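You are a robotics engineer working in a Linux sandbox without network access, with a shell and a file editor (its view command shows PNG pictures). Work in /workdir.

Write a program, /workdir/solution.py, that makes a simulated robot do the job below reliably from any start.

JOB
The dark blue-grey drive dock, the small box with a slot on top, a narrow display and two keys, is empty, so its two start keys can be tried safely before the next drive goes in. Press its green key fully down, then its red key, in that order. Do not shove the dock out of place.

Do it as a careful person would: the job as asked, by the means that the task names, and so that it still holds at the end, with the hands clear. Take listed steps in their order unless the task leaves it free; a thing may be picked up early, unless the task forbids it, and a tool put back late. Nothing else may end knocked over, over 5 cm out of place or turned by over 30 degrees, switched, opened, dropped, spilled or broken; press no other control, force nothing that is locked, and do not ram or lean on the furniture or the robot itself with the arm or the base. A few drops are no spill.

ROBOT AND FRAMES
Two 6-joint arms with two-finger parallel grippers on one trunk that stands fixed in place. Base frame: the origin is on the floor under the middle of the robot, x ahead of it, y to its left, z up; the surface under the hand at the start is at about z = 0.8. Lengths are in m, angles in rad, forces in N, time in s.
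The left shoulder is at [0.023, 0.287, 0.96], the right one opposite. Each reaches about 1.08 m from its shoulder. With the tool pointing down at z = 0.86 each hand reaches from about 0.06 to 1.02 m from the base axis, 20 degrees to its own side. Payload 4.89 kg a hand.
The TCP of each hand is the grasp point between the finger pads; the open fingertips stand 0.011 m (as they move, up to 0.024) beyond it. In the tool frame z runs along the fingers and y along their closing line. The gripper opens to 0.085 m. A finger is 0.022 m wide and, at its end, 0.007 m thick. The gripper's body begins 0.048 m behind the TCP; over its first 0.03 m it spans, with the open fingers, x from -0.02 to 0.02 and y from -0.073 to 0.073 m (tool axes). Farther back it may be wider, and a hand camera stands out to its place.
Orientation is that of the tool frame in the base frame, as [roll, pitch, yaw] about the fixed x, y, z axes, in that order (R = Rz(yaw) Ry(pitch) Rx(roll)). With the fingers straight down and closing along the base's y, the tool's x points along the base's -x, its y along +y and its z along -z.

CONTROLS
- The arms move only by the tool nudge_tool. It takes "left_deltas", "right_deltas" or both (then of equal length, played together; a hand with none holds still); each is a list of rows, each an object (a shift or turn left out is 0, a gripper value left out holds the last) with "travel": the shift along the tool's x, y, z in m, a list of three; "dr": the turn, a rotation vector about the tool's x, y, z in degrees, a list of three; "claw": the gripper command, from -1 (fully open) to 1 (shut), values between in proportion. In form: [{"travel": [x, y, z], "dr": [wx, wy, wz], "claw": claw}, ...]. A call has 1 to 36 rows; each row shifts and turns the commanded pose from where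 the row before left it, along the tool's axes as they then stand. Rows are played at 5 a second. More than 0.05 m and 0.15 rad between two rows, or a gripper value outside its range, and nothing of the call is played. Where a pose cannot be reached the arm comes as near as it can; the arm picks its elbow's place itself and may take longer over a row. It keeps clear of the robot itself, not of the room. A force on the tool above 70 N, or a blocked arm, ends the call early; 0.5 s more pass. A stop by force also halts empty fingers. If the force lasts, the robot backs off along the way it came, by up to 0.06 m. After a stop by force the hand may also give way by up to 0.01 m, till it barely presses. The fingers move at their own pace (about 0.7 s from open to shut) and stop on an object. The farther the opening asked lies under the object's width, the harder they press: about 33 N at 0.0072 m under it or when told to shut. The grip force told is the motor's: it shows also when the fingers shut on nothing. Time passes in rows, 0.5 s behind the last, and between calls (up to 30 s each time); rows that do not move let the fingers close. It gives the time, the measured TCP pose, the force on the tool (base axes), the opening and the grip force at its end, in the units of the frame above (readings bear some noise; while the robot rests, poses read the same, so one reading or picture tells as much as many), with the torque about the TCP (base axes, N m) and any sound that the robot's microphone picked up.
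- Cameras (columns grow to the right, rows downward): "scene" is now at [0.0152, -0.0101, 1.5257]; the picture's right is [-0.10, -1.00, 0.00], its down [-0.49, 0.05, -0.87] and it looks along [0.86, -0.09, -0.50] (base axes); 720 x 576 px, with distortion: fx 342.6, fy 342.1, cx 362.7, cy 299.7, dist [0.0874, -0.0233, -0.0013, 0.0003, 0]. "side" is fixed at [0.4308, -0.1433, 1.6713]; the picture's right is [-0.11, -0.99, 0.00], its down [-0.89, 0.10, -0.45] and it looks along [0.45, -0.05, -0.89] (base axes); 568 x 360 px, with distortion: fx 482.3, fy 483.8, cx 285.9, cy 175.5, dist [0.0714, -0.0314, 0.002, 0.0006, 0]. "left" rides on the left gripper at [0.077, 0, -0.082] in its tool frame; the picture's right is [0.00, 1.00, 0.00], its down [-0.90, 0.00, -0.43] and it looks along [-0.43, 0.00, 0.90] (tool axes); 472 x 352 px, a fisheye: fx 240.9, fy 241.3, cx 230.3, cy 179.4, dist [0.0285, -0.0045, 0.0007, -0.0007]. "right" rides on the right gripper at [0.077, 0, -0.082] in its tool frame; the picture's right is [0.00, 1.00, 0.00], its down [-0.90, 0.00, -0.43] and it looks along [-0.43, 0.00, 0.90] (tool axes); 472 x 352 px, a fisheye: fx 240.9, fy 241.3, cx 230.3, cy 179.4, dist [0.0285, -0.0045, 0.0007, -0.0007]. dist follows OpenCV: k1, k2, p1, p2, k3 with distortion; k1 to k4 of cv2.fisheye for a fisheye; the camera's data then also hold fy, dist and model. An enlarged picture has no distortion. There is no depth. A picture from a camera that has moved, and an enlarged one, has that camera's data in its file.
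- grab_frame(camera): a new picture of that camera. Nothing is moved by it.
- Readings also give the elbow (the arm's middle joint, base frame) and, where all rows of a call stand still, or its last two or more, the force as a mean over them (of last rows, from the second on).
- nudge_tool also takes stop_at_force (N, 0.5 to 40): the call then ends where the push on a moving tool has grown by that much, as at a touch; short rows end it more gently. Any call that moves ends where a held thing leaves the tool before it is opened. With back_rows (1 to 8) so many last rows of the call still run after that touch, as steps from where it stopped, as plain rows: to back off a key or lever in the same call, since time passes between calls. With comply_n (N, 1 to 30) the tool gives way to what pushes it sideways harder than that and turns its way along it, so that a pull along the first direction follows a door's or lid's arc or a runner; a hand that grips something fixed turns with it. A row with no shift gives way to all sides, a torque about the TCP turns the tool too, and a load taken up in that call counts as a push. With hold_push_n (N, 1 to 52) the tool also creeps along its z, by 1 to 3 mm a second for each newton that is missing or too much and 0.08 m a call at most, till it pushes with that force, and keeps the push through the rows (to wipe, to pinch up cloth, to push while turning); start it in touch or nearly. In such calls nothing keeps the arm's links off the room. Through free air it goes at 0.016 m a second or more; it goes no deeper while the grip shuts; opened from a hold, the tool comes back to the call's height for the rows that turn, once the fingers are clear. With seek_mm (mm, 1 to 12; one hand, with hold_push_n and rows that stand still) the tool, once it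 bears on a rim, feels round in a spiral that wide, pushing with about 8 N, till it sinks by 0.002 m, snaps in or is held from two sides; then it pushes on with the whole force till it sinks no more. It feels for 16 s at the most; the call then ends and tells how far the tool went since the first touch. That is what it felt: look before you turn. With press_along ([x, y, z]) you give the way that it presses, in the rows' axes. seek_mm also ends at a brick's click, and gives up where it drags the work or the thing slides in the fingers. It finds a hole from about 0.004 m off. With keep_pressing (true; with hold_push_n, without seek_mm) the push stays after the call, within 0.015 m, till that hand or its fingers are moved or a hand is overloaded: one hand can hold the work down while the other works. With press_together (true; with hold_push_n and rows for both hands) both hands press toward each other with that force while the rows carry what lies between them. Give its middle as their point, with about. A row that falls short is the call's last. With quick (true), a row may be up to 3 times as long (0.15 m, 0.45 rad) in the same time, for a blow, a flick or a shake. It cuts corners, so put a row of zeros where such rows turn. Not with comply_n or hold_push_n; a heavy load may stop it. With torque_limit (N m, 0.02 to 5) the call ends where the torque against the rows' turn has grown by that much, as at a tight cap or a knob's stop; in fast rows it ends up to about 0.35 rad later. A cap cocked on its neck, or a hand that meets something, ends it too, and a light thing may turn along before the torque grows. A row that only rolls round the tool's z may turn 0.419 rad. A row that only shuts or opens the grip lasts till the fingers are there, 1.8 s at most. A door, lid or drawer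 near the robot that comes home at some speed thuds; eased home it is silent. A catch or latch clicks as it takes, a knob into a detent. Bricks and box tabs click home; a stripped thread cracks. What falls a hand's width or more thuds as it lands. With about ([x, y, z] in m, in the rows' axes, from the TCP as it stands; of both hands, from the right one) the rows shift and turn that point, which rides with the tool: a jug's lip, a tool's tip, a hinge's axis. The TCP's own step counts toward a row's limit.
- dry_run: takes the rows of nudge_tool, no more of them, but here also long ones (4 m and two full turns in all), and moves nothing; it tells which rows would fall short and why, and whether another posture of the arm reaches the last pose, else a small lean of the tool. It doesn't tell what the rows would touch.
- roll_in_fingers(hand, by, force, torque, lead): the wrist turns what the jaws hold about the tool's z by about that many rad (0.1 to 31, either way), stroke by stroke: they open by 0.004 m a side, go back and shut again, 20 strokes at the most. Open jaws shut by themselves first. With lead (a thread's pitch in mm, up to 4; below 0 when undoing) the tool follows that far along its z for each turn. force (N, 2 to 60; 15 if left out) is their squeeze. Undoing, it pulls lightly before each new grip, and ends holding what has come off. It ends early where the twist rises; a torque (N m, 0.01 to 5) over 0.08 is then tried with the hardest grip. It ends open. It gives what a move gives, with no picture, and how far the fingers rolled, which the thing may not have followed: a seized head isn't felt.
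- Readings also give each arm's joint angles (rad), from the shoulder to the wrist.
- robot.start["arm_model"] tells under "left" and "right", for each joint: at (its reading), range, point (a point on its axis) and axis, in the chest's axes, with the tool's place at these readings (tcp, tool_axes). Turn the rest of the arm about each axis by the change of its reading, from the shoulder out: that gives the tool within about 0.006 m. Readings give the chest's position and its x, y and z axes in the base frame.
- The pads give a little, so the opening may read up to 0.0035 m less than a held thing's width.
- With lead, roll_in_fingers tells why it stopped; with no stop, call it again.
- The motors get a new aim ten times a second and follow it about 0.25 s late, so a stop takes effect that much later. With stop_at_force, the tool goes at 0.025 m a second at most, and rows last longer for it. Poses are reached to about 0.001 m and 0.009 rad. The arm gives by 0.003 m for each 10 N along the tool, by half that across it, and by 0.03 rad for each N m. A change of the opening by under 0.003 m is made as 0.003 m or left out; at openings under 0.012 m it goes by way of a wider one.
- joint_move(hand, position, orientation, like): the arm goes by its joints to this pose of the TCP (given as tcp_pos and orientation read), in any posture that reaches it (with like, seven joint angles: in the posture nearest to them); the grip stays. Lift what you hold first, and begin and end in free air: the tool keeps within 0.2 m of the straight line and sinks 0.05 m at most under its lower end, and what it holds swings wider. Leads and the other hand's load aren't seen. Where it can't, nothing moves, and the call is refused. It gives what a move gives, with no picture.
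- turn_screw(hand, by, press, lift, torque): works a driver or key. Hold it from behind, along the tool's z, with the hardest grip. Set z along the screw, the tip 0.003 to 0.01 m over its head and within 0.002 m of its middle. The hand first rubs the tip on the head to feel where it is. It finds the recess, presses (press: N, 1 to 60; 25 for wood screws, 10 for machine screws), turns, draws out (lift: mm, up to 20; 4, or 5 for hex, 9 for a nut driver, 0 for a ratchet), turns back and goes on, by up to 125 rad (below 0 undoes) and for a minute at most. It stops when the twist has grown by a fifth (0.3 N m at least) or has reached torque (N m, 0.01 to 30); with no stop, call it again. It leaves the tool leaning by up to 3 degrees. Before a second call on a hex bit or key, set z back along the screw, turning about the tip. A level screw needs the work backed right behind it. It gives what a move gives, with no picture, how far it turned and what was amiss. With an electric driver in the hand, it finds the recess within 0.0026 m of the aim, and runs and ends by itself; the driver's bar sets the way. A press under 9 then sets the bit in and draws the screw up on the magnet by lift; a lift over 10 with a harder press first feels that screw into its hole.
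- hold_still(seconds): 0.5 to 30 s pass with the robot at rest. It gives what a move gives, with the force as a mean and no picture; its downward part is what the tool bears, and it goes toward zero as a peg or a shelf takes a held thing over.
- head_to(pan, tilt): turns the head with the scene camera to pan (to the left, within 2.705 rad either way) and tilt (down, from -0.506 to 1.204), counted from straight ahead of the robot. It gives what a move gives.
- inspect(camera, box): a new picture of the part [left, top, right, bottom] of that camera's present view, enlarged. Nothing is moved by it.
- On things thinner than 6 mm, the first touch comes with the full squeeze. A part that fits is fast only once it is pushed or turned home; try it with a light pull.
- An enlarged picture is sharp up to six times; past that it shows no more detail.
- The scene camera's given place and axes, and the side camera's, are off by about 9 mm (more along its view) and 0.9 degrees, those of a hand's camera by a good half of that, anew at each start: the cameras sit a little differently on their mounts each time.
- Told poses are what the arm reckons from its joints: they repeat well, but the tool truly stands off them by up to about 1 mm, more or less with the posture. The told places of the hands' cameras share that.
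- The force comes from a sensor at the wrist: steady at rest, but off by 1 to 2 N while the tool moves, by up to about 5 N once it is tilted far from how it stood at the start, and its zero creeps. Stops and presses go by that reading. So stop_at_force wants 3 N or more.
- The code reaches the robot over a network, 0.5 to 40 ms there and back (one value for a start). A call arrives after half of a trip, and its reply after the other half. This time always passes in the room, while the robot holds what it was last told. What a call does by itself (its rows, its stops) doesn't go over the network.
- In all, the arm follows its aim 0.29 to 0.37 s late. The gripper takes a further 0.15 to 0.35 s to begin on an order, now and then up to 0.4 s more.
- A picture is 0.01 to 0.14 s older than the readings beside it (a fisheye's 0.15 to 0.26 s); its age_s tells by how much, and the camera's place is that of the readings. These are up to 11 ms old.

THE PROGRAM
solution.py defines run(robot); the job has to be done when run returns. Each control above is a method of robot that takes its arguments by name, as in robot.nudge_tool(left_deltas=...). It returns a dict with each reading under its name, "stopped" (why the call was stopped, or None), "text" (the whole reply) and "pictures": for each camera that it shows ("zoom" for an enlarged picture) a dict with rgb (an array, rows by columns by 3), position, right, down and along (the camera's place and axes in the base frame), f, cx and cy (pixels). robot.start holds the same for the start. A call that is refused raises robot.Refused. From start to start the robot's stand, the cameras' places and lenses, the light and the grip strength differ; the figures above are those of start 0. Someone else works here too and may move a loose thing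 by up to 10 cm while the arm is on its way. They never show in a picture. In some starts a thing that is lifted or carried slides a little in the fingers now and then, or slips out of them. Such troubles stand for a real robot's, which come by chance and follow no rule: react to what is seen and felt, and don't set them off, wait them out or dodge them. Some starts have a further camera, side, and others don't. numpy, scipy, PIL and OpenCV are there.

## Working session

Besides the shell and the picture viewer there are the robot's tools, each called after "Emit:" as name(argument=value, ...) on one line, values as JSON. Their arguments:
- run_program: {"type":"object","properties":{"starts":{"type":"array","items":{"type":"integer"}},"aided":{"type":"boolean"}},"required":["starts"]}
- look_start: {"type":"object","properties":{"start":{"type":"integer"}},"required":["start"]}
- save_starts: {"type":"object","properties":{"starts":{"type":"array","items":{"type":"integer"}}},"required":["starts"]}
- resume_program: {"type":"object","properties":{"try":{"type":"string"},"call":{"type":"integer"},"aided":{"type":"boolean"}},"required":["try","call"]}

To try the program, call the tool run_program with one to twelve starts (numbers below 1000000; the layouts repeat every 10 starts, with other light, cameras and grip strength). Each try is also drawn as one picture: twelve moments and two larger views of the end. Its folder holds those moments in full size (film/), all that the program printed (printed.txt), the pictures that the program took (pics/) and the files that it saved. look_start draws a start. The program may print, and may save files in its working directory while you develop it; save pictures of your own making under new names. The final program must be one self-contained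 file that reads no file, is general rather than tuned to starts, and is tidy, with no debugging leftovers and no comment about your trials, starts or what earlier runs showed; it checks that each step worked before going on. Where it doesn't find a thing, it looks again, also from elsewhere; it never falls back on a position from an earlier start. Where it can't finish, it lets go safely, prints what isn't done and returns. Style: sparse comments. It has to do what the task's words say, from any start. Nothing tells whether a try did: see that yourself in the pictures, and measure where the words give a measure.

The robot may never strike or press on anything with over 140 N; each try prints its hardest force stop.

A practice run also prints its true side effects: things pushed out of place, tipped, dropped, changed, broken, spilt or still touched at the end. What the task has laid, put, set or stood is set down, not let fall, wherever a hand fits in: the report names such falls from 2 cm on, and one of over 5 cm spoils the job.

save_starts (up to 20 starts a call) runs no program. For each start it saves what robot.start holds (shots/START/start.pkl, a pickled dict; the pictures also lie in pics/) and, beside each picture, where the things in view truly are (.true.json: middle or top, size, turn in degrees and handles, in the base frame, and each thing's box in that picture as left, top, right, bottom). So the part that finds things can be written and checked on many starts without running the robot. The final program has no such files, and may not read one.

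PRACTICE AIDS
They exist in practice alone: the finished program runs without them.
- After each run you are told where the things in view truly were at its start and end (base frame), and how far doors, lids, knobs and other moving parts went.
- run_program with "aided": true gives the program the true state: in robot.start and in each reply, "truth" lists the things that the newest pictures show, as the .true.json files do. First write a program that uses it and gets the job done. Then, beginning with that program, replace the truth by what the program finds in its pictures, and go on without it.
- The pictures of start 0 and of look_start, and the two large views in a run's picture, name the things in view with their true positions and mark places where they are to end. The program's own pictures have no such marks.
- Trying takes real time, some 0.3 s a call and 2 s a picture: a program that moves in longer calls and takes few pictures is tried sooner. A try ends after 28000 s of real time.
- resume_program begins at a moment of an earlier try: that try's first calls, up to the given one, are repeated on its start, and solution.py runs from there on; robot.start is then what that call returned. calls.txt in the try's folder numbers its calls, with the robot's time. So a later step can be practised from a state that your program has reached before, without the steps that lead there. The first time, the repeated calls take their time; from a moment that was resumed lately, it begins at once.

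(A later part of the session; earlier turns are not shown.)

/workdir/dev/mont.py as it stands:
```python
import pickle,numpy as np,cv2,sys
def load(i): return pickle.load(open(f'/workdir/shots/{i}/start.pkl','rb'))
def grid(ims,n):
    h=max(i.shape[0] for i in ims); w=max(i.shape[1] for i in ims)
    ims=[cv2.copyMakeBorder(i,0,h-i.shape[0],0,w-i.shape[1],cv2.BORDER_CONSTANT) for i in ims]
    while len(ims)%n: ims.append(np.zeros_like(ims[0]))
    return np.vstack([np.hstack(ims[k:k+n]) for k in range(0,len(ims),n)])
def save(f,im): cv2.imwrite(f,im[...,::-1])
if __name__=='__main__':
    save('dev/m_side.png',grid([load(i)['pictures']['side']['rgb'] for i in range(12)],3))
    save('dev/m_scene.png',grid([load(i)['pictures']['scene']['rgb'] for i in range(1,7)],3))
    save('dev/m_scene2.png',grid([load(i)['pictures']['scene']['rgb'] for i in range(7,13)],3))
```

View /workdir/dev/m_side.png

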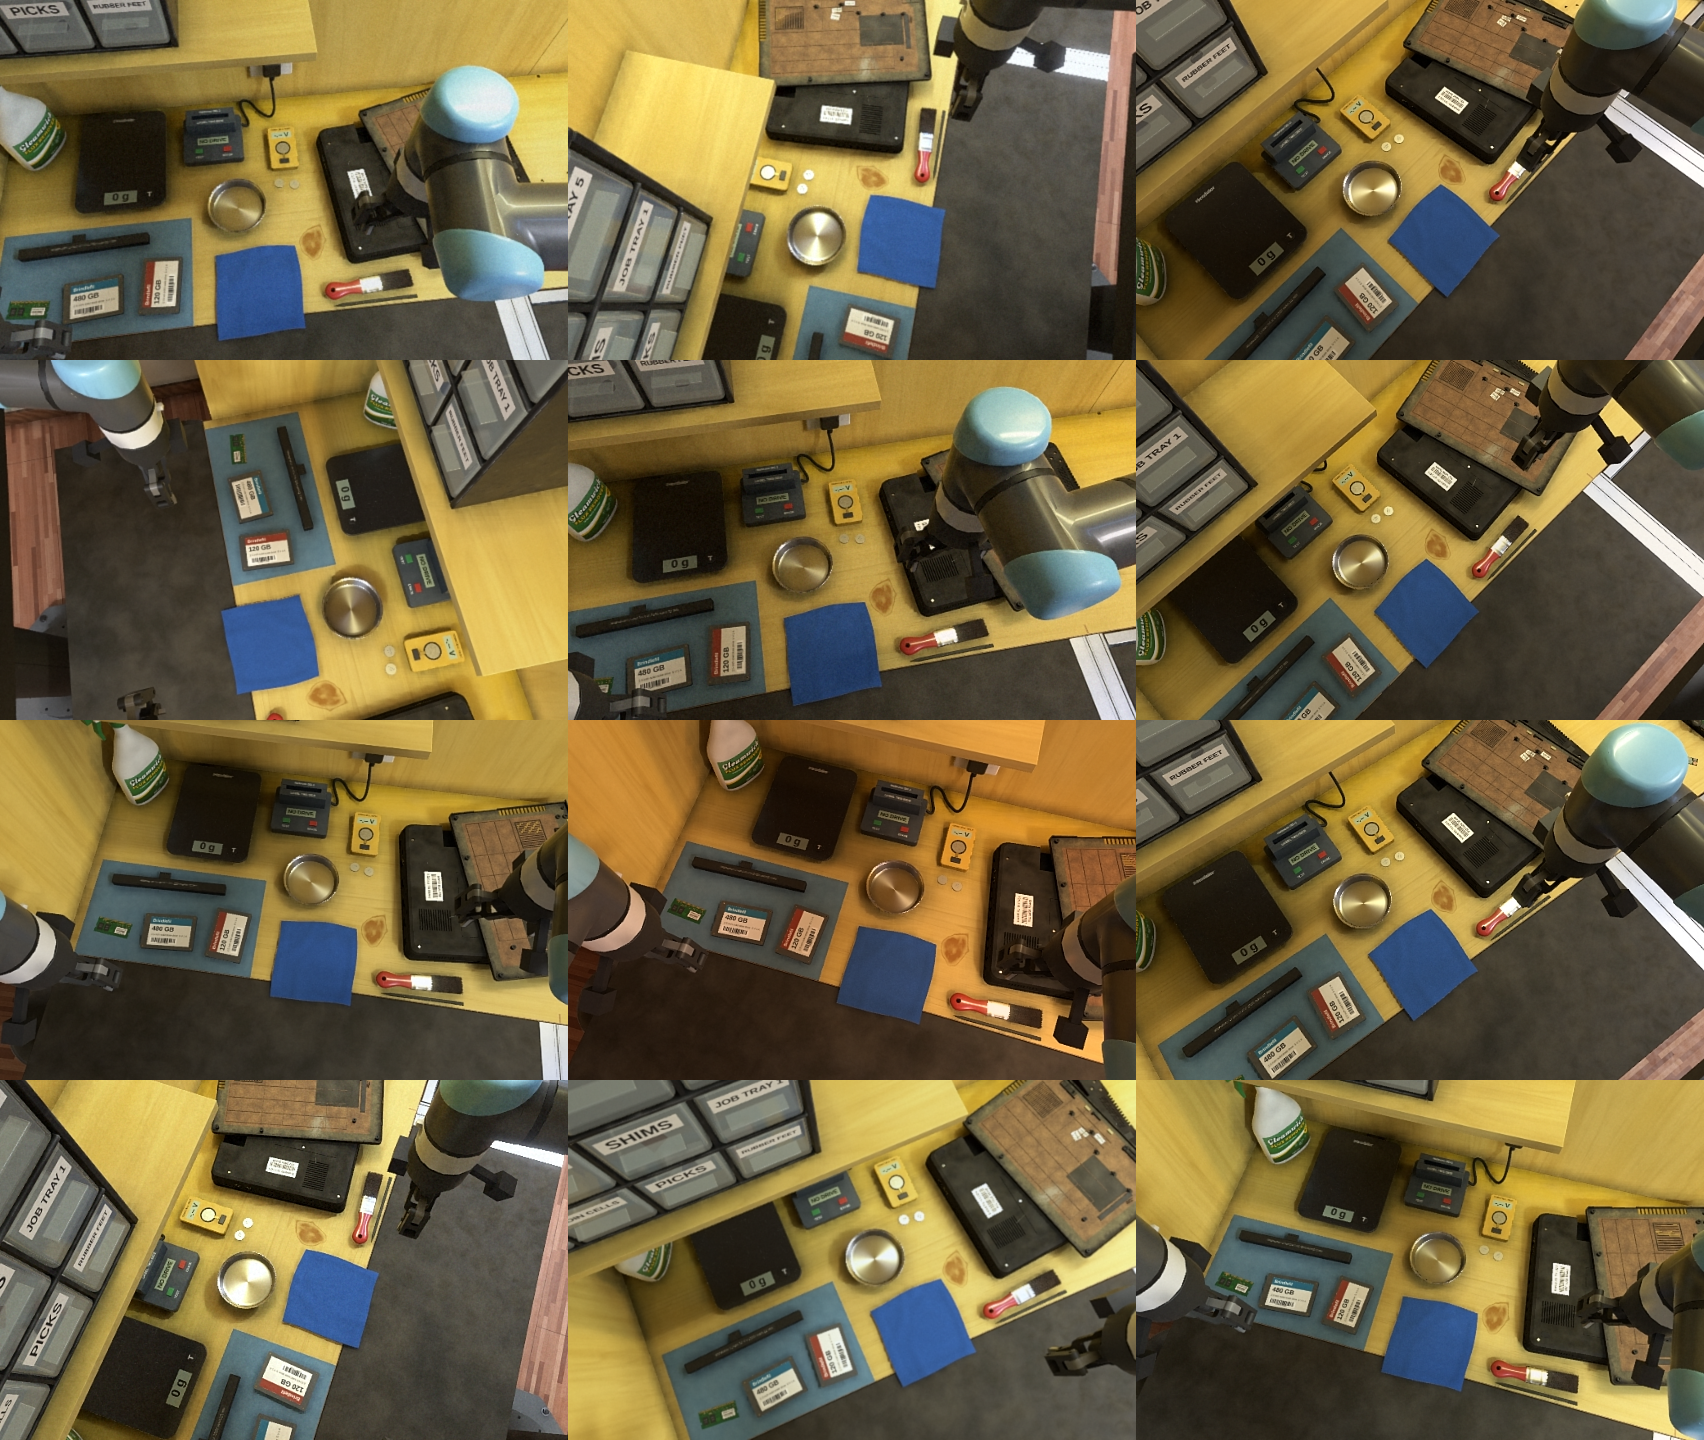

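View /workdir/dev/m_scene.png

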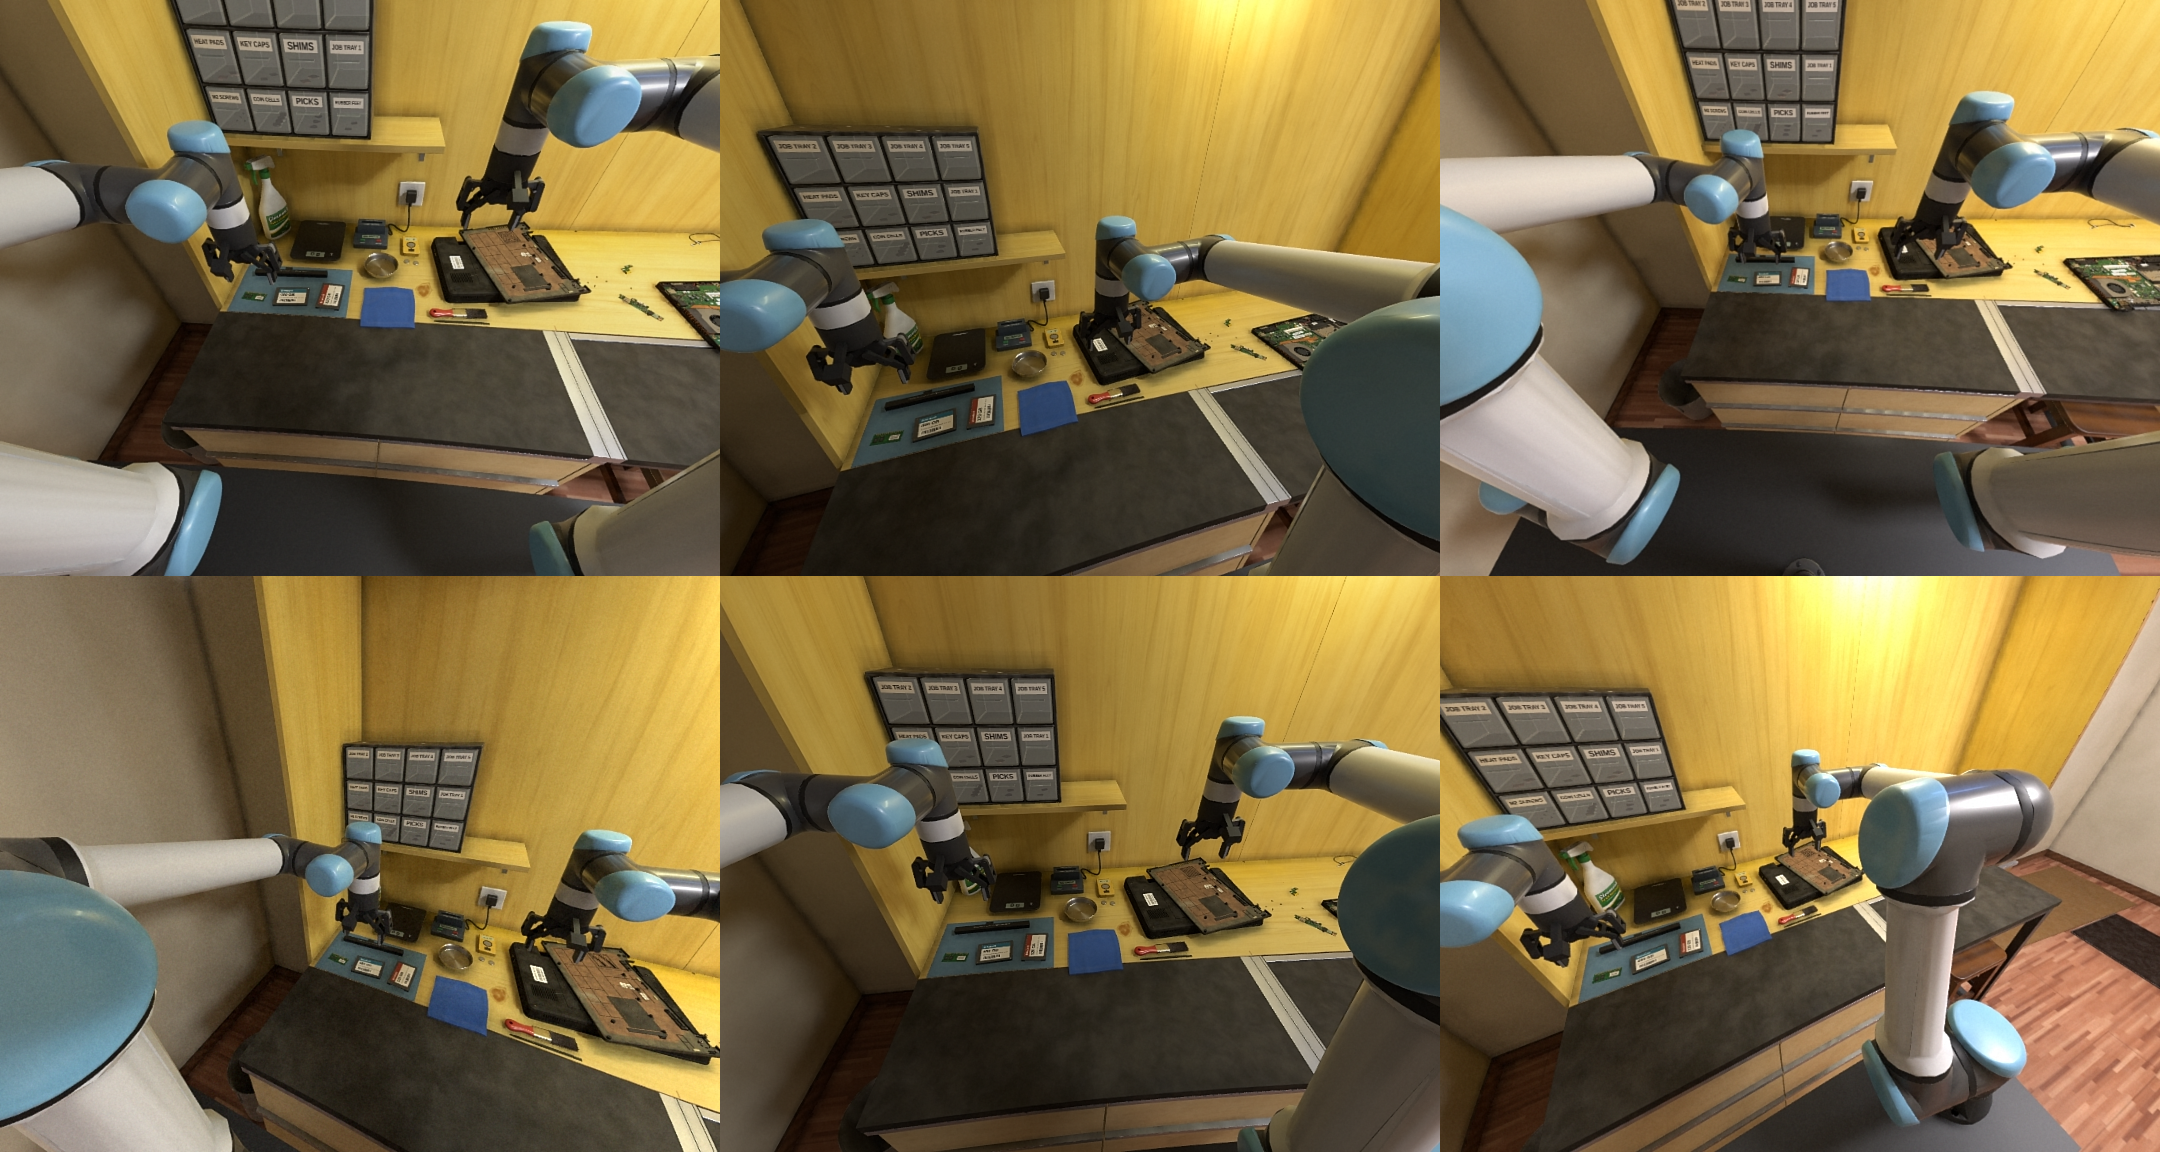

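```bash
cd /workdir; cat > dev/geo.py <<'E'
import numpy as np,cv2
def K(p): return np.array([[p['f'],0,p['cx']],[0,p.get('fy',p['f']),p['cy']],[0,0,1.]])
def axes(p):
    A=np.array([p['right'],p['down'],p['along']],float).T
    u,s,v=np.linalg.svd(A); return u@v
def ray(p,uv):
    uv=np.array(uv,float).reshape(-1,1,2)
    d=np.array(p.get('dist',[0,0,0,0]) if p.get('dist') is not None else [0,0,0,0],float)
    n=cv2.fisheye.undistortPoints(uv,K(p),d) if p.get('model')=='fisheye' else cv2.undistortPoints(uv,K(p),d)
    r=np.c_[n.reshape(-1,2),np.ones(len(n))]@axes(p).T
    return r/np.linalg.norm(r,axis=1,keepdims=True)
def proj(p,X):
    c=(np.array(X,float).reshape(-1,3)-p['position'])@axes(p)
    d=np.array(p.get('dist',[0,0,0,0]) if p.get('dist') is not None else [0,0,0,0],float)
    z=np.zeros(3)
    if p.get('model')=='fisheye': return cv2.fisheye.projectPoints(c.reshape(-1,1,3),z,z,K(p),d)[0].reshape(-1,2)
    return cv2.projectPoints(c,z,z,K(p),d)[0].reshape(-1,2)
def tri(obs):
    A=np.zeros((3,3));b=np.zeros(3)
    for p,uv in obs:
        r=ray(p,uv)[0];M=np.eye(3)-np.outer(r,r);A+=M;b+=M@np.array(p['position'])
    return np.linalg.solve(A,b)
def onz(p,uv,z):
    r=ray(p,uv); o=np.array(p['position']); return o+r*((z-o[2])/r[:,2:3])
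E
cd dev; python3 -c "
from mont import *;from geo import *
s=load(0)['pictures']
print(tri([(s['scene'],(409,258)),(s['side'],(315,52))]))
print(tri([(s['scene'],(395,234)),(s['side'],(312,-5))]))
print(tri([(s['scene'],(340,255)),(s['side'],(178,47))]))
s=load(4)['pictures']
print(tri([(s['scene'],(531,290)),(s['side'],(311,33))]))
s=load(1)['pictures']
print(tri([(s['scene'],(445,146)),(s['side'],(207,78))]))
print(tri([(s['scene'],(440,117)),(s['side'],(62,52))]))
a=s['scene']['rgb'][100:300,250:480]
save('z.png',cv2.resize(a,None,fx=5,fy=5,interpolation=cv2.INTER_CUBIC))
"; cat ../shots/10/pics/000_side.true.json | python3 -m json.tool --compact | tr '}' '\n' | grep -v -e laptop | cut -c1-300
```

```text
[ 0.87466876 -0.22889146  1.15554031]
[ 0.93167172 -0.21404836  1.2042837 ]
[ 0.90204895 -0.04184688  1.15934287]
[ 0.80535674 -0.12779559  1.18920692]
[ 0.82913014 -0.13662863  1.15732489]
[ 1.02124855 -0.13514812  1.15531171]
{"time_s":0.0,"things":[{"name":"test key","centre":[0.932,-0.032,0.823],"handles":[[0.932,-0.032,0.825]],"moves":"slides","axis":[0.0,0.0,-1.0],"now":-0.0,"shut_open":[0.0,0.002],"box":[243,128,252,136]
,{"name":"erase key","centre":[0.932,-0.088,0.823],"handles":[[0.932,-0.088,0.825]],"moves":"slides","axis":[0.0,0.0,-1.0],"now":-0.0,"shut_open":[0.0,0.002],"box":[270,117,279,125]
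,{"name":"dust brush","centre":[0.635,-0.325,0.808],"size":[0.155,0.03,0.016],"yaw":-86.0,"tilt":0,"foot_top_z":[0.8,0.816],"handles":[[0.632,-0.279,0.808]],"box":[415,189,494,240]
,{"name":"nylon spudger","centre":[0.607,-0.331,0.802],"size":[0.151,0.007,0.005],"yaw":-89.0,"tilt":0,"foot_top_z":[0.8,0.805],"box":[428,209,499,245]
,{"name":"480 GB drive","centre":[0.665,0.16,0.805],"size":[0.1,0.07,0.007],"yaw":-86.0,"tilt":0,"foot_top_z":[0.802,0.809],"box":[173,276,240,338]
,{"name":"microfibre cloth","centre":[0.648,-0.128,0.803],"corners":[[0.722,-0.2,0.803],[0.719,-0.053,0.803],[0.571,-0.052,0.803],[0.574,-0.2,0.803]],"top_z":0.805,"own_corners":[[0.571,-0.052,0.803],[0.574,-0.2,0.803],[0.722,-0.2,0.803],[0.719,-0.053,0.803]],"lies_open":1.0,"box":[302,198,408,307]
,{"name":"used 120 GB drive","centre":[0.675,0.045,0.805],"size":[0.1,0.07,0.007],"yaw":-4.0,"tilt":0,"foot_top_z":[0.802,0.809],"box":[237,243,290,308]
,{"name":"antistatic pad","centre":[0.7,0.16,0.801],"size":[0.34,0.2,0.002],"yaw":-90.0,"tilt":0,"foot_top_z":[0.8,0.802],"box":[92,201,307,362]
,{"name":"8 GB memory module","centre":[0.66,0.27,0.803],"size":[0.068,0.03,0.002],"yaw":-96.0,"tilt":0,"foot_top_z":[0.802,0.804],"box":[130,320,171,349]
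,{"name":"opening pick","centre":[0.937,0.096,1.172],"size":[0.021,0.021,0.001],"yaw":-90.0,"tilt":0,"foot_top_z":[1.172,1.173],"box":[114,82,130,92]
,{"name":"coin cell","centre":[0.937,0.193,1.173],"size":[0.02,0.02,0.003],"yaw":10.0,"tilt":0,"foot_top_z":[1.172,1.175],"box":[32,112,50,123]
,{"name":"steel parts dish","centre":[0.805,-0.1,0.815],"size":[0.11,0.107,0.03],"yaw":-90.0,"tilt":0,"foot_top_z":[0.8,0.83],"box":[278,149,337,207]
,{"name":"coin cell","centre":[0.849,-0.215,0.802],"size":[0.02,0.02,0.003],"yaw":-40.0,"tilt":0,"foot_top_z":[0.8,0.803],"box":[345,131,356,142]
,{"name":"copper shim","centre":[0.928,0.102,1.269],"size":[0.02,0.02,0.001],"yaw":-60.0,"tilt":0,"foot_top_z":[1.269,1.27],"box":[72,54,99,72]
,{"name":"spare key cap","centre":[0.928,0.199,1.27],"size":[0.016,0.015,0.002],"yaw":-70.0,"tilt":0,"foot_top_z":[1.269,1.271],"box":[-10,92,-2,102]
]
```

View /workdir/dev/z.png

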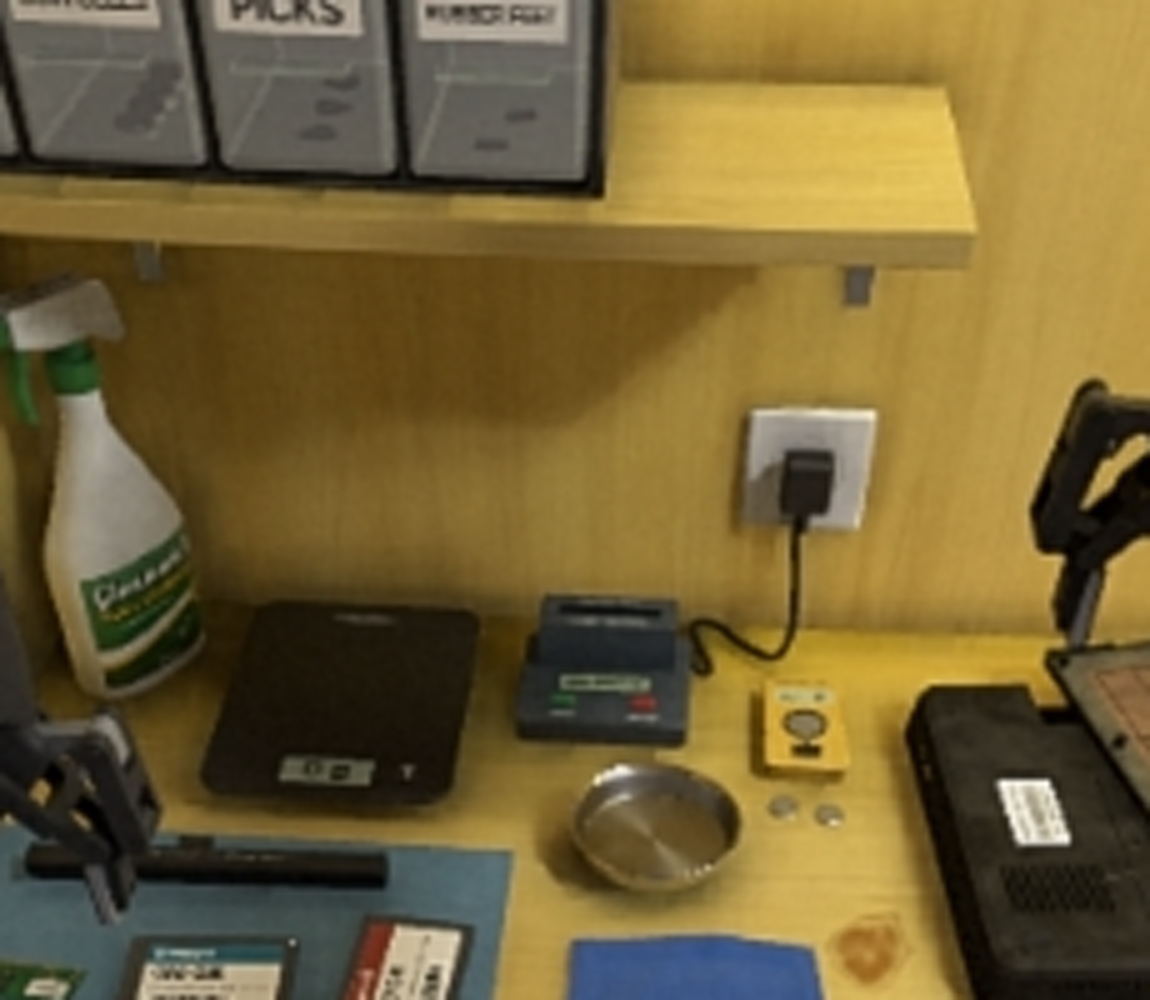

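```bash
cd /workdir; cat > solution.py <<'E'
import numpy as np, pickle
from scipy.spatial.transform import Rotation as Rot
exec(open('/workdir/dev/geo.py').read()) if False else None

def tool(tilt, yaw):
    return (Rot.from_euler('z', yaw, degrees=True) * Rot.from_euler('y', 180 - tilt, degrees=True))

def rows_to(st, hand, p, R, claw):
    p0 = np.array(st[hand + '_tcp_pos']); R0 = Rot.from_euler('xyz', st[hand + '_orientation'])
    rv = (R0.inv() * R).as_rotvec()
    n = int(max(np.linalg.norm(p - p0) / 0.025, np.linalg.norm(rv) / 0.08, 1)) + 1
    return [dict(travel=(R0 * Rot.from_rotvec(rv * i / n)).inv().apply((p - p0) / n).tolist(), dr=np.degrees(rv / n).tolist(), claw=claw) for i in range(n)]

def run(robot):
    st = robot.start
    T = {t['name']: np.array(t['centre']) for t in st['truth'] if 'key' in t['name']}
    print(st['truth'])
    g, r = T['test key'], T['erase key']
    m = (g + r) / 2
    log = []
    def px(p, X):
        c = np.array([p['right'], p['down'], p['along']]) @ (X - p['position'])
        return c[0] / c[2] * p['f'] + p['cx'], c[1] / c[2] * p['f'] + p['cy']
    u, v = px(st['pictures']['scene'], m)
    z = robot.inspect(camera='scene', box=[int(u - 60), int(v - 48), int(u + 60), int(v + 48)]); log.append(z)
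    print(z['text'], {k: (v if k != 'rgb' else v.shape) for k, v in z['pictures']['zoom'].items()})
    hand = 'right' if m[1] < 0 else 'left'
    for off, tilt, yaw in [((-0.2, 0, 0.16), 15, 0), ((-0.1, 0, 0.09), 25, 0), ((-0.04, 0, 0.07), 30, 0)]:
        rows = rows_to(st, hand, m + off, tool(tilt, yaw), 1)
        print(robot.dry_run(**{hand + '_deltas': rows})['text'])
        st = robot.nudge_tool(**{hand + '_deltas': rows}); log.append(st)
        print(st['text'], list(st['pictures']))
        z = robot.grab_frame(camera=hand); log.append(z)
        u, v = px(z['pictures'][hand], m)
        z = robot.inspect(camera=hand, box=[int(u - 80), int(v - 60), int(u + 80), int(v + 60)]); log.append(z)
        print(z['text'], {k: (v if k != 'rgb' else v.shape) for k, v in z['pictures']['zoom'].items()})
    log.append(robot.grab_frame(camera='side'))
    log.append(robot.grab_frame(camera='scene'))
    pickle.dump(log, open('log.pkl', 'wb'))
E
```

```text
(no output)
```

Emit:
run_program(starts=[0], aided=true)

```text
start 0: the program ran to its end; ended at 6 s after 15 calls; force stops 0; side effects: none; picture: runs/002_start0/film.png
truly, at the start (base frame, m): test key middle [0.932, -0.032, 0.823], slid to -0.0 (shut 0.0, open 0.002); erase key middle [0.932, -0.088, 0.823], slid to -0.0 (shut 0.0, open 0.002); dust brush middle [0.635, -0.325, 0.808], turned -86.0 degrees; nylon spudger middle [0.607, -0.331, 0.802], turned -89.0 degrees; old laptop middle [0.831, -0.471, 0.823], turned -85.0 degrees; 480 GB drive middle [0.665, 0.16, 0.805], turned -86.0 degrees; microfibre cloth middle [0.648, -0.128, 0.803], its own corners [[0.571, -0.052, 0.803], [0.574, -0.2, 0.803], [0.722, -0.2, 0.803], [0.719, -0.053, 0.803]], 100% lying open; old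 laptop lid middle [0.83, -0.471, 0.804], turned to -0.0 degrees (shut 0.0, open 130.0); antistatic pad middle [0.7, 0.16, 0.801], turned -90.0 degrees; used 120 GB drive middle [0.675, 0.045, 0.805], turned -4.0 degrees; bottom cover middle [0.844, -0.519, 0.843], turned -165.0 degrees; 8 GB memory module middle [0.66, 0.27, 0.803], turned -96.0 degrees; coin cell middle [0.849, -0.215, 0.802], turned -40.0 degrees; coin cell middle [0.855, -0.185, 0.802], turned -90.0 degrees; laptop battery pack middle [0.768, 0.18, 0.811], turned -88.0 degrees; tester key middle [0.896, -0.2, 0.817], slid to -0.0 (shut 0.0, open 0.002)
truly, at the end (base frame, m): test key middle [0.932, -0.032, 0.823], slid to -0.0 (shut 0.0, open 0.002); erase key middle [0.932, -0.088, 0.823], slid to -0.0 (shut 0.0, open 0.002); drive dock middle [0.962, -0.06, 0.829], turned -90.0 degrees; steel parts dish middle [0.805, -0.1, 0.815], turned -90.0 degrees; kitchen scale tare button middle [0.849, 0.065, 0.819], slid to -0.0 (shut 0.0, open 0.002); coin cell middle [0.855, -0.185, 0.802], turned -90.0 degrees; tester key middle [0.896, -0.2, 0.817], slid to -0.0 (shut 0.0, open 0.002); rim contact middle [0.908, -0.2, 0.817], slid to -0.0 (shut 0.0, open 0.008); coin cell tester middle [0.93, -0.2, 0.809], turned -90.0 degrees; drive dock cord middle [1.027, -0.159, 0.826]; coin cell middle [0.849, -0.215, 0.802], turned -40.0 degrees; drive dock plug middle [1.051, -0.19, 0.93], turned -90.0 degrees; kitchen scale middle [0.935, 0.12, 0.809], turned -90.0 degrees; used 120 GB drive middle [0.675, 0.045, 0.805], turned -4.0 degrees; microfibre cloth middle [0.648, -0.128, 0.803], its own corners [[0.571, -0.052, 0.803], [0.574, -0.2, 0.803], [0.722, -0.2, 0.803], [0.719, -0.053, 0.803]], 100%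 lying open; laptop battery pack middle [0.768, 0.18, 0.811], turned -88.0 degrees
truly, parts that move: test key slides from 0 (shut) to 2 (open) mm: -0 at the start, -0 to -0 on the way, -0 at the end; erase key slides from 0 (shut) to 2 (open) mm: -0 at the start, -0 to -0 on the way, -0 at the end; old laptop lid turns from 0 (shut) to 130 (open) degrees: -0 at the start, -0 to -0 on the way, -0 at the end; tester key slides from 0 (shut) to 2 (open) mm: -0 at the start, -0 to -0 on the way, -0 at the end; kitchen scale tare button slides from 0 (shut) to 2 (open) mm: -0 at the start, -0 to -0 on the way, -0 at the end; rim contact slides from 0 (shut) to 8 (open) mm: -0 at the start, -0 to -0 on the way, -0 at the end
 3.3e-03,  1.0e+00, -6.0e-04]), 'down': array([ 0.7642, -0.0022,  0.6449]), 'along': array([ 0.6449, -0.0026, -0.7642]), 'f': 635.1, 'cx': 236.8, 'cy': 71.6, 'age_s': 0.236, 'rgb': (472, 472, 3)}
every row is in reach
time: 4.7
left_tcp_pos: [0.5413, 0.1467, 1.0714]
left_orientation: [3.141, 0.002, -3.141]
left_contact_force: [0.2, 0.6, -0.3]
left_moment: [-0.06, 0.05, 0.03]
left_grip_width: 0.0851
left_gripper_force: 0.0
left_joint angles: [0.272, 0.12, 0.0, 1.627, 1.749, 1.571, 0.272]
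left_elbow: [0.1069, 0.3999, 1.382]
right_tcp_pos: [0.8323, -0.06, 0.9133]
right_orientation: [-3.138, 0.44, -3.138]
right_contact_force: [-0.7, -0.7, -0.4]
right_moment: [0.1, -0.14, 0.05]
right_grip_width: 0.0
right_gripper_force: 24.9
right_joint angles: [0.318, 0.791, 0.0, 1.22, 2.431, 1.705, 0.284]
right_elbow: [0.3448, -0.3192, 1.2591]
right joints allow a turn about the tool's z of: [2.618, -3.316]
chest position: [0.0001, 0.0001, 0.96]
chest axes: [[1.0, 0.0, 0.0], [0.0, 1.0, 0.0], [0.0, 0.0, 1.0]]
head pan, tilt: [-0.099, 0.52] []
2.73 times; it has an f, cx and cy of its own {'position': array([ 0.7277, -0.0603,  0.9542]), 'right': array([-0.0023,  1.    , -0.0034]), 'down': array([0.6337, 0.0041, 0.7736]), 'along': array([ 7.736e-01, -4.000e-04, -6.337e-01]), 'f': 657.4, 'cx': 236.8, 'cy': 152.7, 'age_s': 0.217, 'rgb': (472, 472, 3)}
every row is in reach
time: 5.9
left_tcp_pos: [0.5413, 0.1466, 1.0714]
left_orientation: [3.141, 0.002, -3.141]
left_contact_force: [0.6, 0.2, -0.4]
left_moment: [-0.01, 0.1, 0.05]
left_grip_width: 0.0851
left_gripper_force: 0.0
left_joint angles: [0.272, 0.12, 0.0, 1.627, 1.749, 1.571, 0.272]
left_elbow: [0.1069, 0.3999, 1.382]
right_tcp_pos: [0.8915, -0.0605, 0.8933]
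right_orientation: [3.141, 0.522, -3.14]
right_contact_force: [-0.9, 0.1, -1.0]
right_moment: [0.01, -0.19, -0.02]
right_grip_width: 0.0
right_gripper_force: 25.2
right_joint angles: [0.298, 0.927, 0.0, 1.065, 2.494, 1.717, 0.258]
right_elbow: [0.3828, -0.313, 1.215]
right joints allow a turn about the tool's z of: [2.793, -3.316]
chest position: [0.0001, 0.0, 0.96]
chest axes: [[1.0, 0.0, 0.0], [0.0, 1.0, 0.0001], [0.0, -0.0001, 1.0]]
head pan, tilt: [-0.099, 0.52] []
2.79 times; it has an f, cx and cy of its own {'position': array([ 0.7842, -0.0609,  0.9256]), 'right': array([-1.6e-03,  1.0e+00, -5.0e-04]), 'down': array([0.5686, 0.0014, 0.8227]), 'along': array([ 0.8227,  0.001 , -0.5686]), 'f': 672.1, 'cx': 233.6, 'cy': 240.0, 'age_s': 0.233, 'rgb': (472, 472, 3)}
```

```bash
cd /workdir/runs/002_start0; ls . pics film; cat calls.txt; head -c 5000 printed.txt; cd /workdir/dev; python3 -c "
from mont import *
import glob
fs=sorted(glob.glob('../runs/002_start0/pics/*.png'))
print(fs)
save('z.png',grid([cv2.imread(f)[...,::-1] for f in fs if '000' not in f.split('/')[-1]],3))"
```

```text
.:
calls.txt
film
film.png
log.pkl
pics
printed.txt
solution.py

film:
00_0s.png
01_0s.png
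02_6s.png
03_6s.png
04_6s.png
05_6s.png
06_6s.png
07_6s.png
08_6s.png
09_6s.png
10_6s.png
11_6s.png

pics:
000_left.json
000_left.png
000_right.json
000_right.png
000_scene.json
000_scene.png
000_side.json
000_side.png
001_zoom.json
001_zoom.png
004_right.json
004_right.png
005_zoom.json
005_zoom.png
008_right.json
008_right.png
009_zoom.json
009_zoom.png
013_right.json
013_right.png
014_zoom.json
014_zoom.png
015_side.json
015_side.png
016_scene.json
016_scene.png
1 0.0 s inspect
2 0.1 s dry_run
3 3.0 s nudge_tool
4 3.0 s grab_frame
5 3.1 s inspect
6 3.1 s dry_run
7 4.7 s nudge_tool
8 4.7 s grab_frame
9 4.7 s inspect
10 4.7 s dry_run
11 5.9 s nudge_tool
12 5.9 s grab_frame
13 5.9 s inspect
14 5.9 s grab_frame
15 5.9 s grab_frame
[{'name': 'test key', 'centre': [0.932, -0.032, 0.823], 'handles': [[0.932, -0.032, 0.825]], 'moves': 'slides', 'axis': [0.0, 0.0, -1.0], 'now': -0.0, 'shut_open': [0.0, 0.002]}, {'name': 'erase key', 'centre': [0.932, -0.088, 0.823], 'handles': [[0.932, -0.088, 0.825]], 'moves': 'slides', 'axis': [0.0, 0.0, -1.0], 'now': -0.0, 'shut_open': [0.0, 0.002]}, {'name': 'dust brush', 'centre': [0.635, -0.325, 0.808], 'size': [0.155, 0.03, 0.016], 'yaw': -86.0, 'tilt': 0, 'foot_top_z': [0.8, 0.816], 'handles': [[0.632, -0.279, 0.808]]}, {'name': 'nylon spudger', 'centre': [0.607, -0.331, 0.802], 'size': [0.151, 0.007, 0.005], 'yaw': -89.0, 'tilt': 0, 'foot_top_z': [0.8, 0.805]}, {'name': 'old laptop', 'centre': [0.831, -0.471, 0.823], 'size': [0.376, 0.275, 0.03], 'yaw': -85.0, 'tilt': 0, 'foot_top_z': [0.808, 0.838]}, {'name': '480 GB drive', 'centre': [0.665, 0.16, 0.805], 'size': [0.1, 0.07, 0.007], 'yaw': -86.0, 'tilt': 0, 'foot_top_z': [0.802, 0.809]}, {'name': 'microfibre cloth', 'centre': [0.648, -0.128, 0.803], 'corners': [[0.722, -0.2, 0.803],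 [0.719, -0.053, 0.803], [0.571, -0.052, 0.803], [0.574, -0.2, 0.803]], 'top_z': 0.805, 'own_corners': [[0.571, -0.052, 0.803], [0.574, -0.2, 0.803], [0.722, -0.2, 0.803], [0.719, -0.053, 0.803]], 'lies_open': 1.0}, {'name': 'old laptop lid', 'centre': [0.83, -0.471, 0.804], 'handles': [[0.692, -0.483, 0.804]], 'moves': 'turns', 'axis': [0.09, -1.0, 0.0], 'pivot': [0.963, -0.459, 0.808], 'now': -0.0, 'shut_open': [0.0, 130.0]}, {'name': 'antistatic pad', 'centre': [0.7, 0.16, 0.801], 'size': [0.34, 0.2, 0.002], 'yaw': -90.0, 'tilt': 0, 'foot_top_z': [0.8, 0.802]}, {'name': 'used 120 GB drive', 'centre': [0.675, 0.045, 0.805], 'size': [0.1, 0.07, 0.007], 'yaw': -4.0, 'tilt': 0, 'foot_top_z': [0.802, 0.809]}, {'name': 'bottom cover', 'centre': [0.844, -0.519, 0.843], 'size': [0.344, 0.24, 0.01], 'yaw': -165.0, 'tilt': 180, 'foot_top_z': [0.837, 0.849]}, {'name': '8 GB memory module', 'centre': [0.66, 0.27, 0.803], 'size': [0.068, 0.03, 0.002], 'yaw': -96.0, 'tilt': 0, 'foot_top_z': [0.802, 0.804]}, {'name': 'coin cell', 'centre': [0.849, -0.215, 0.802], 'size': [0.02, 0.02, 0.003], 'yaw': -40.0, 'tilt': 0, 'foot_top_z': [0.8, 0.803]}, {'name': 'coin cell', 'centre': [0.855, -0.185, 0.802], 'size': [0.02, 0.02, 0.003], 'yaw': -90.0, 'tilt': 0, 'foot_top_z': [0.8, 0.803]}, {'name': 'laptop battery pack', 'centre': [0.768, 0.18, 0.811], 'size': [0.226, 0.035, 0.018], 'yaw': -88.0, 'tilt': 0, 'foot_top_z': [0.802, 0.82]}, {'name': 'tester key', 'centre': [0.896, -0.2, 0.817], 'handles': [[0.896, -0.2, 0.819]], 'moves': 'slides', 'axis': [0.0, 0.0, -1.0], 'now': -0.0, 'shut_open': [0.0, 0.002]}]
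6.02 times; it has an f, cx and cy of its own {'position': array([ 0.0152, -0.0101,  1.5257]), 'right': array([-0.0992, -0.9951,  0.    ]), 'down': array([-0.4941,  0.0493, -0.868 ]), 'along': array([ 0.8637, -0.0861, -0.4966]), 'f': 2061.2, 'cx': 435.7, 'cy': 17.7, 'age_s': 0.028, 'rgb': (579, 720, 3)}
every row is in reach
time: 3.0
left_tcp_pos: [0.5412, 0.1466, 1.0715]
left_orientation: [3.141, 0.002, -3.141]
left_contact_force: [0.3, 0.2, 0.0]
left_moment: [0.0, 0.07, 0.02]
left_grip_width: 0.0851
left_gripper_force: 0.1
left_joint angles: [0.272, 0.12, 0.0, 1.627, 1.749, 1.571, 0.272]
left_elbow: [0.1069, 0.3999, 1.382]
right_tcp_pos: [0.7326, -0.0588, 0.9832]
right_orientation: [3.141, 0.257, 3.138]
right_contact_force: [-0.1, 0.0, -0.4]
right_moment: [0.02, -0.02, -0.04]
right_grip_width: 0.0
right_gripper_force: 24.8
right_joint angles: [0.344, 0.569, 0.0, 1.326, 2.136, 1.658, 0.337]
right_elbow: [0.273, -0.336, 1.3179]
right joints allow a turn about the tool's z of: [2.618, -3.316]
chest position: [0.0, 0.0001, 0.96]
chest axes: [[1.0, 0.0001, 0.0001], [-0.0001, 1.0, 0.0001], [-0.0001, -0.0001, 1.0]]
head pan, tilt: [-0.099, 0.52] []
2.64 times; it has an f, cx and cy of its own {'position': array([ 0.6373, -0.0589,  1.0429]), 'right': array([ 3.3e-03,  1.0e+00, -6.0e-04]), 'down': array([ 0.7642, -0.0022,  0.6449]), 'along': array([ 0.6449, -0.0026, -0.7642]), 'f': 635.1, 'cx': 236.8, 'cy': 71.6, 'age_s': 0.236, 'rgb': (472, 472, 3)}
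every row is in reach
time: 4.7
left_tcp_pos: [0.5413, 0.1467, 1.0714]
left_orientation: [3.141, 0.002, -3.141]
left_contact_force: [0.2, 0.6, -0.3]
left_moment: [-0.06, 0.05, 0.03]
left_grip_width: 0.0851
left_gripper_force: 0.0
left_joint angles: [0.272, 0.12, 0.0, 1.627, 1.749, 1.571, 0.272]
left_elbow: [0.1069, 0.3999, 1.382]
right_tcp_pos: [0.8323, -0.06, 0.9133]
right_orientation: [-3.138, 0.44, -3.138]
right_contact_force: [-0.7, -0.7, -0.4]
right_moment: [0.1, -0.14, 0.05]
right_grip_width: 0.0
right_gripper_force: 24.9
right_joint angles: [0.318, 0.791, 0.0, 1.22, 2.431, 1.705, 0.284]
right_elbow: [0.3448, -0.3192, 1.2591]
right joints allow a turn about the tool's z of: [2.618, -3.316]
chest position: [0.0001, 0.0001, 0.96]
chest axes: [[1.0, 0.0, 0.0], [0.0, 1.0, 0.0], [0.0, 0.0, 1.0]]
head pan, tilt: [-0.099, 0.52] []
2.73 times;['../runs/002_start0/pics/000_left.png', '../runs/002_start0/pics/000_right.png', '../runs/002_start0/pics/000_scene.png', '../runs/002_start0/pics/000_side.png', '../runs/002_start0/pics/001_zoom.png', '../runs/002_start0/pics/004_right.png', '../runs/002_start0/pics/005_zoom.png', '../runs/002_start0/pics/008_right.png', '../runs/002_start0/pics/009_zoom.png', '../runs/002_start0/pics/013_right.png', '../runs/002_start0/pics/014_zoom.png', '../runs/002_start0/pics/015_side.png', '../runs/002_start0/pics/016_scene.png']
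```

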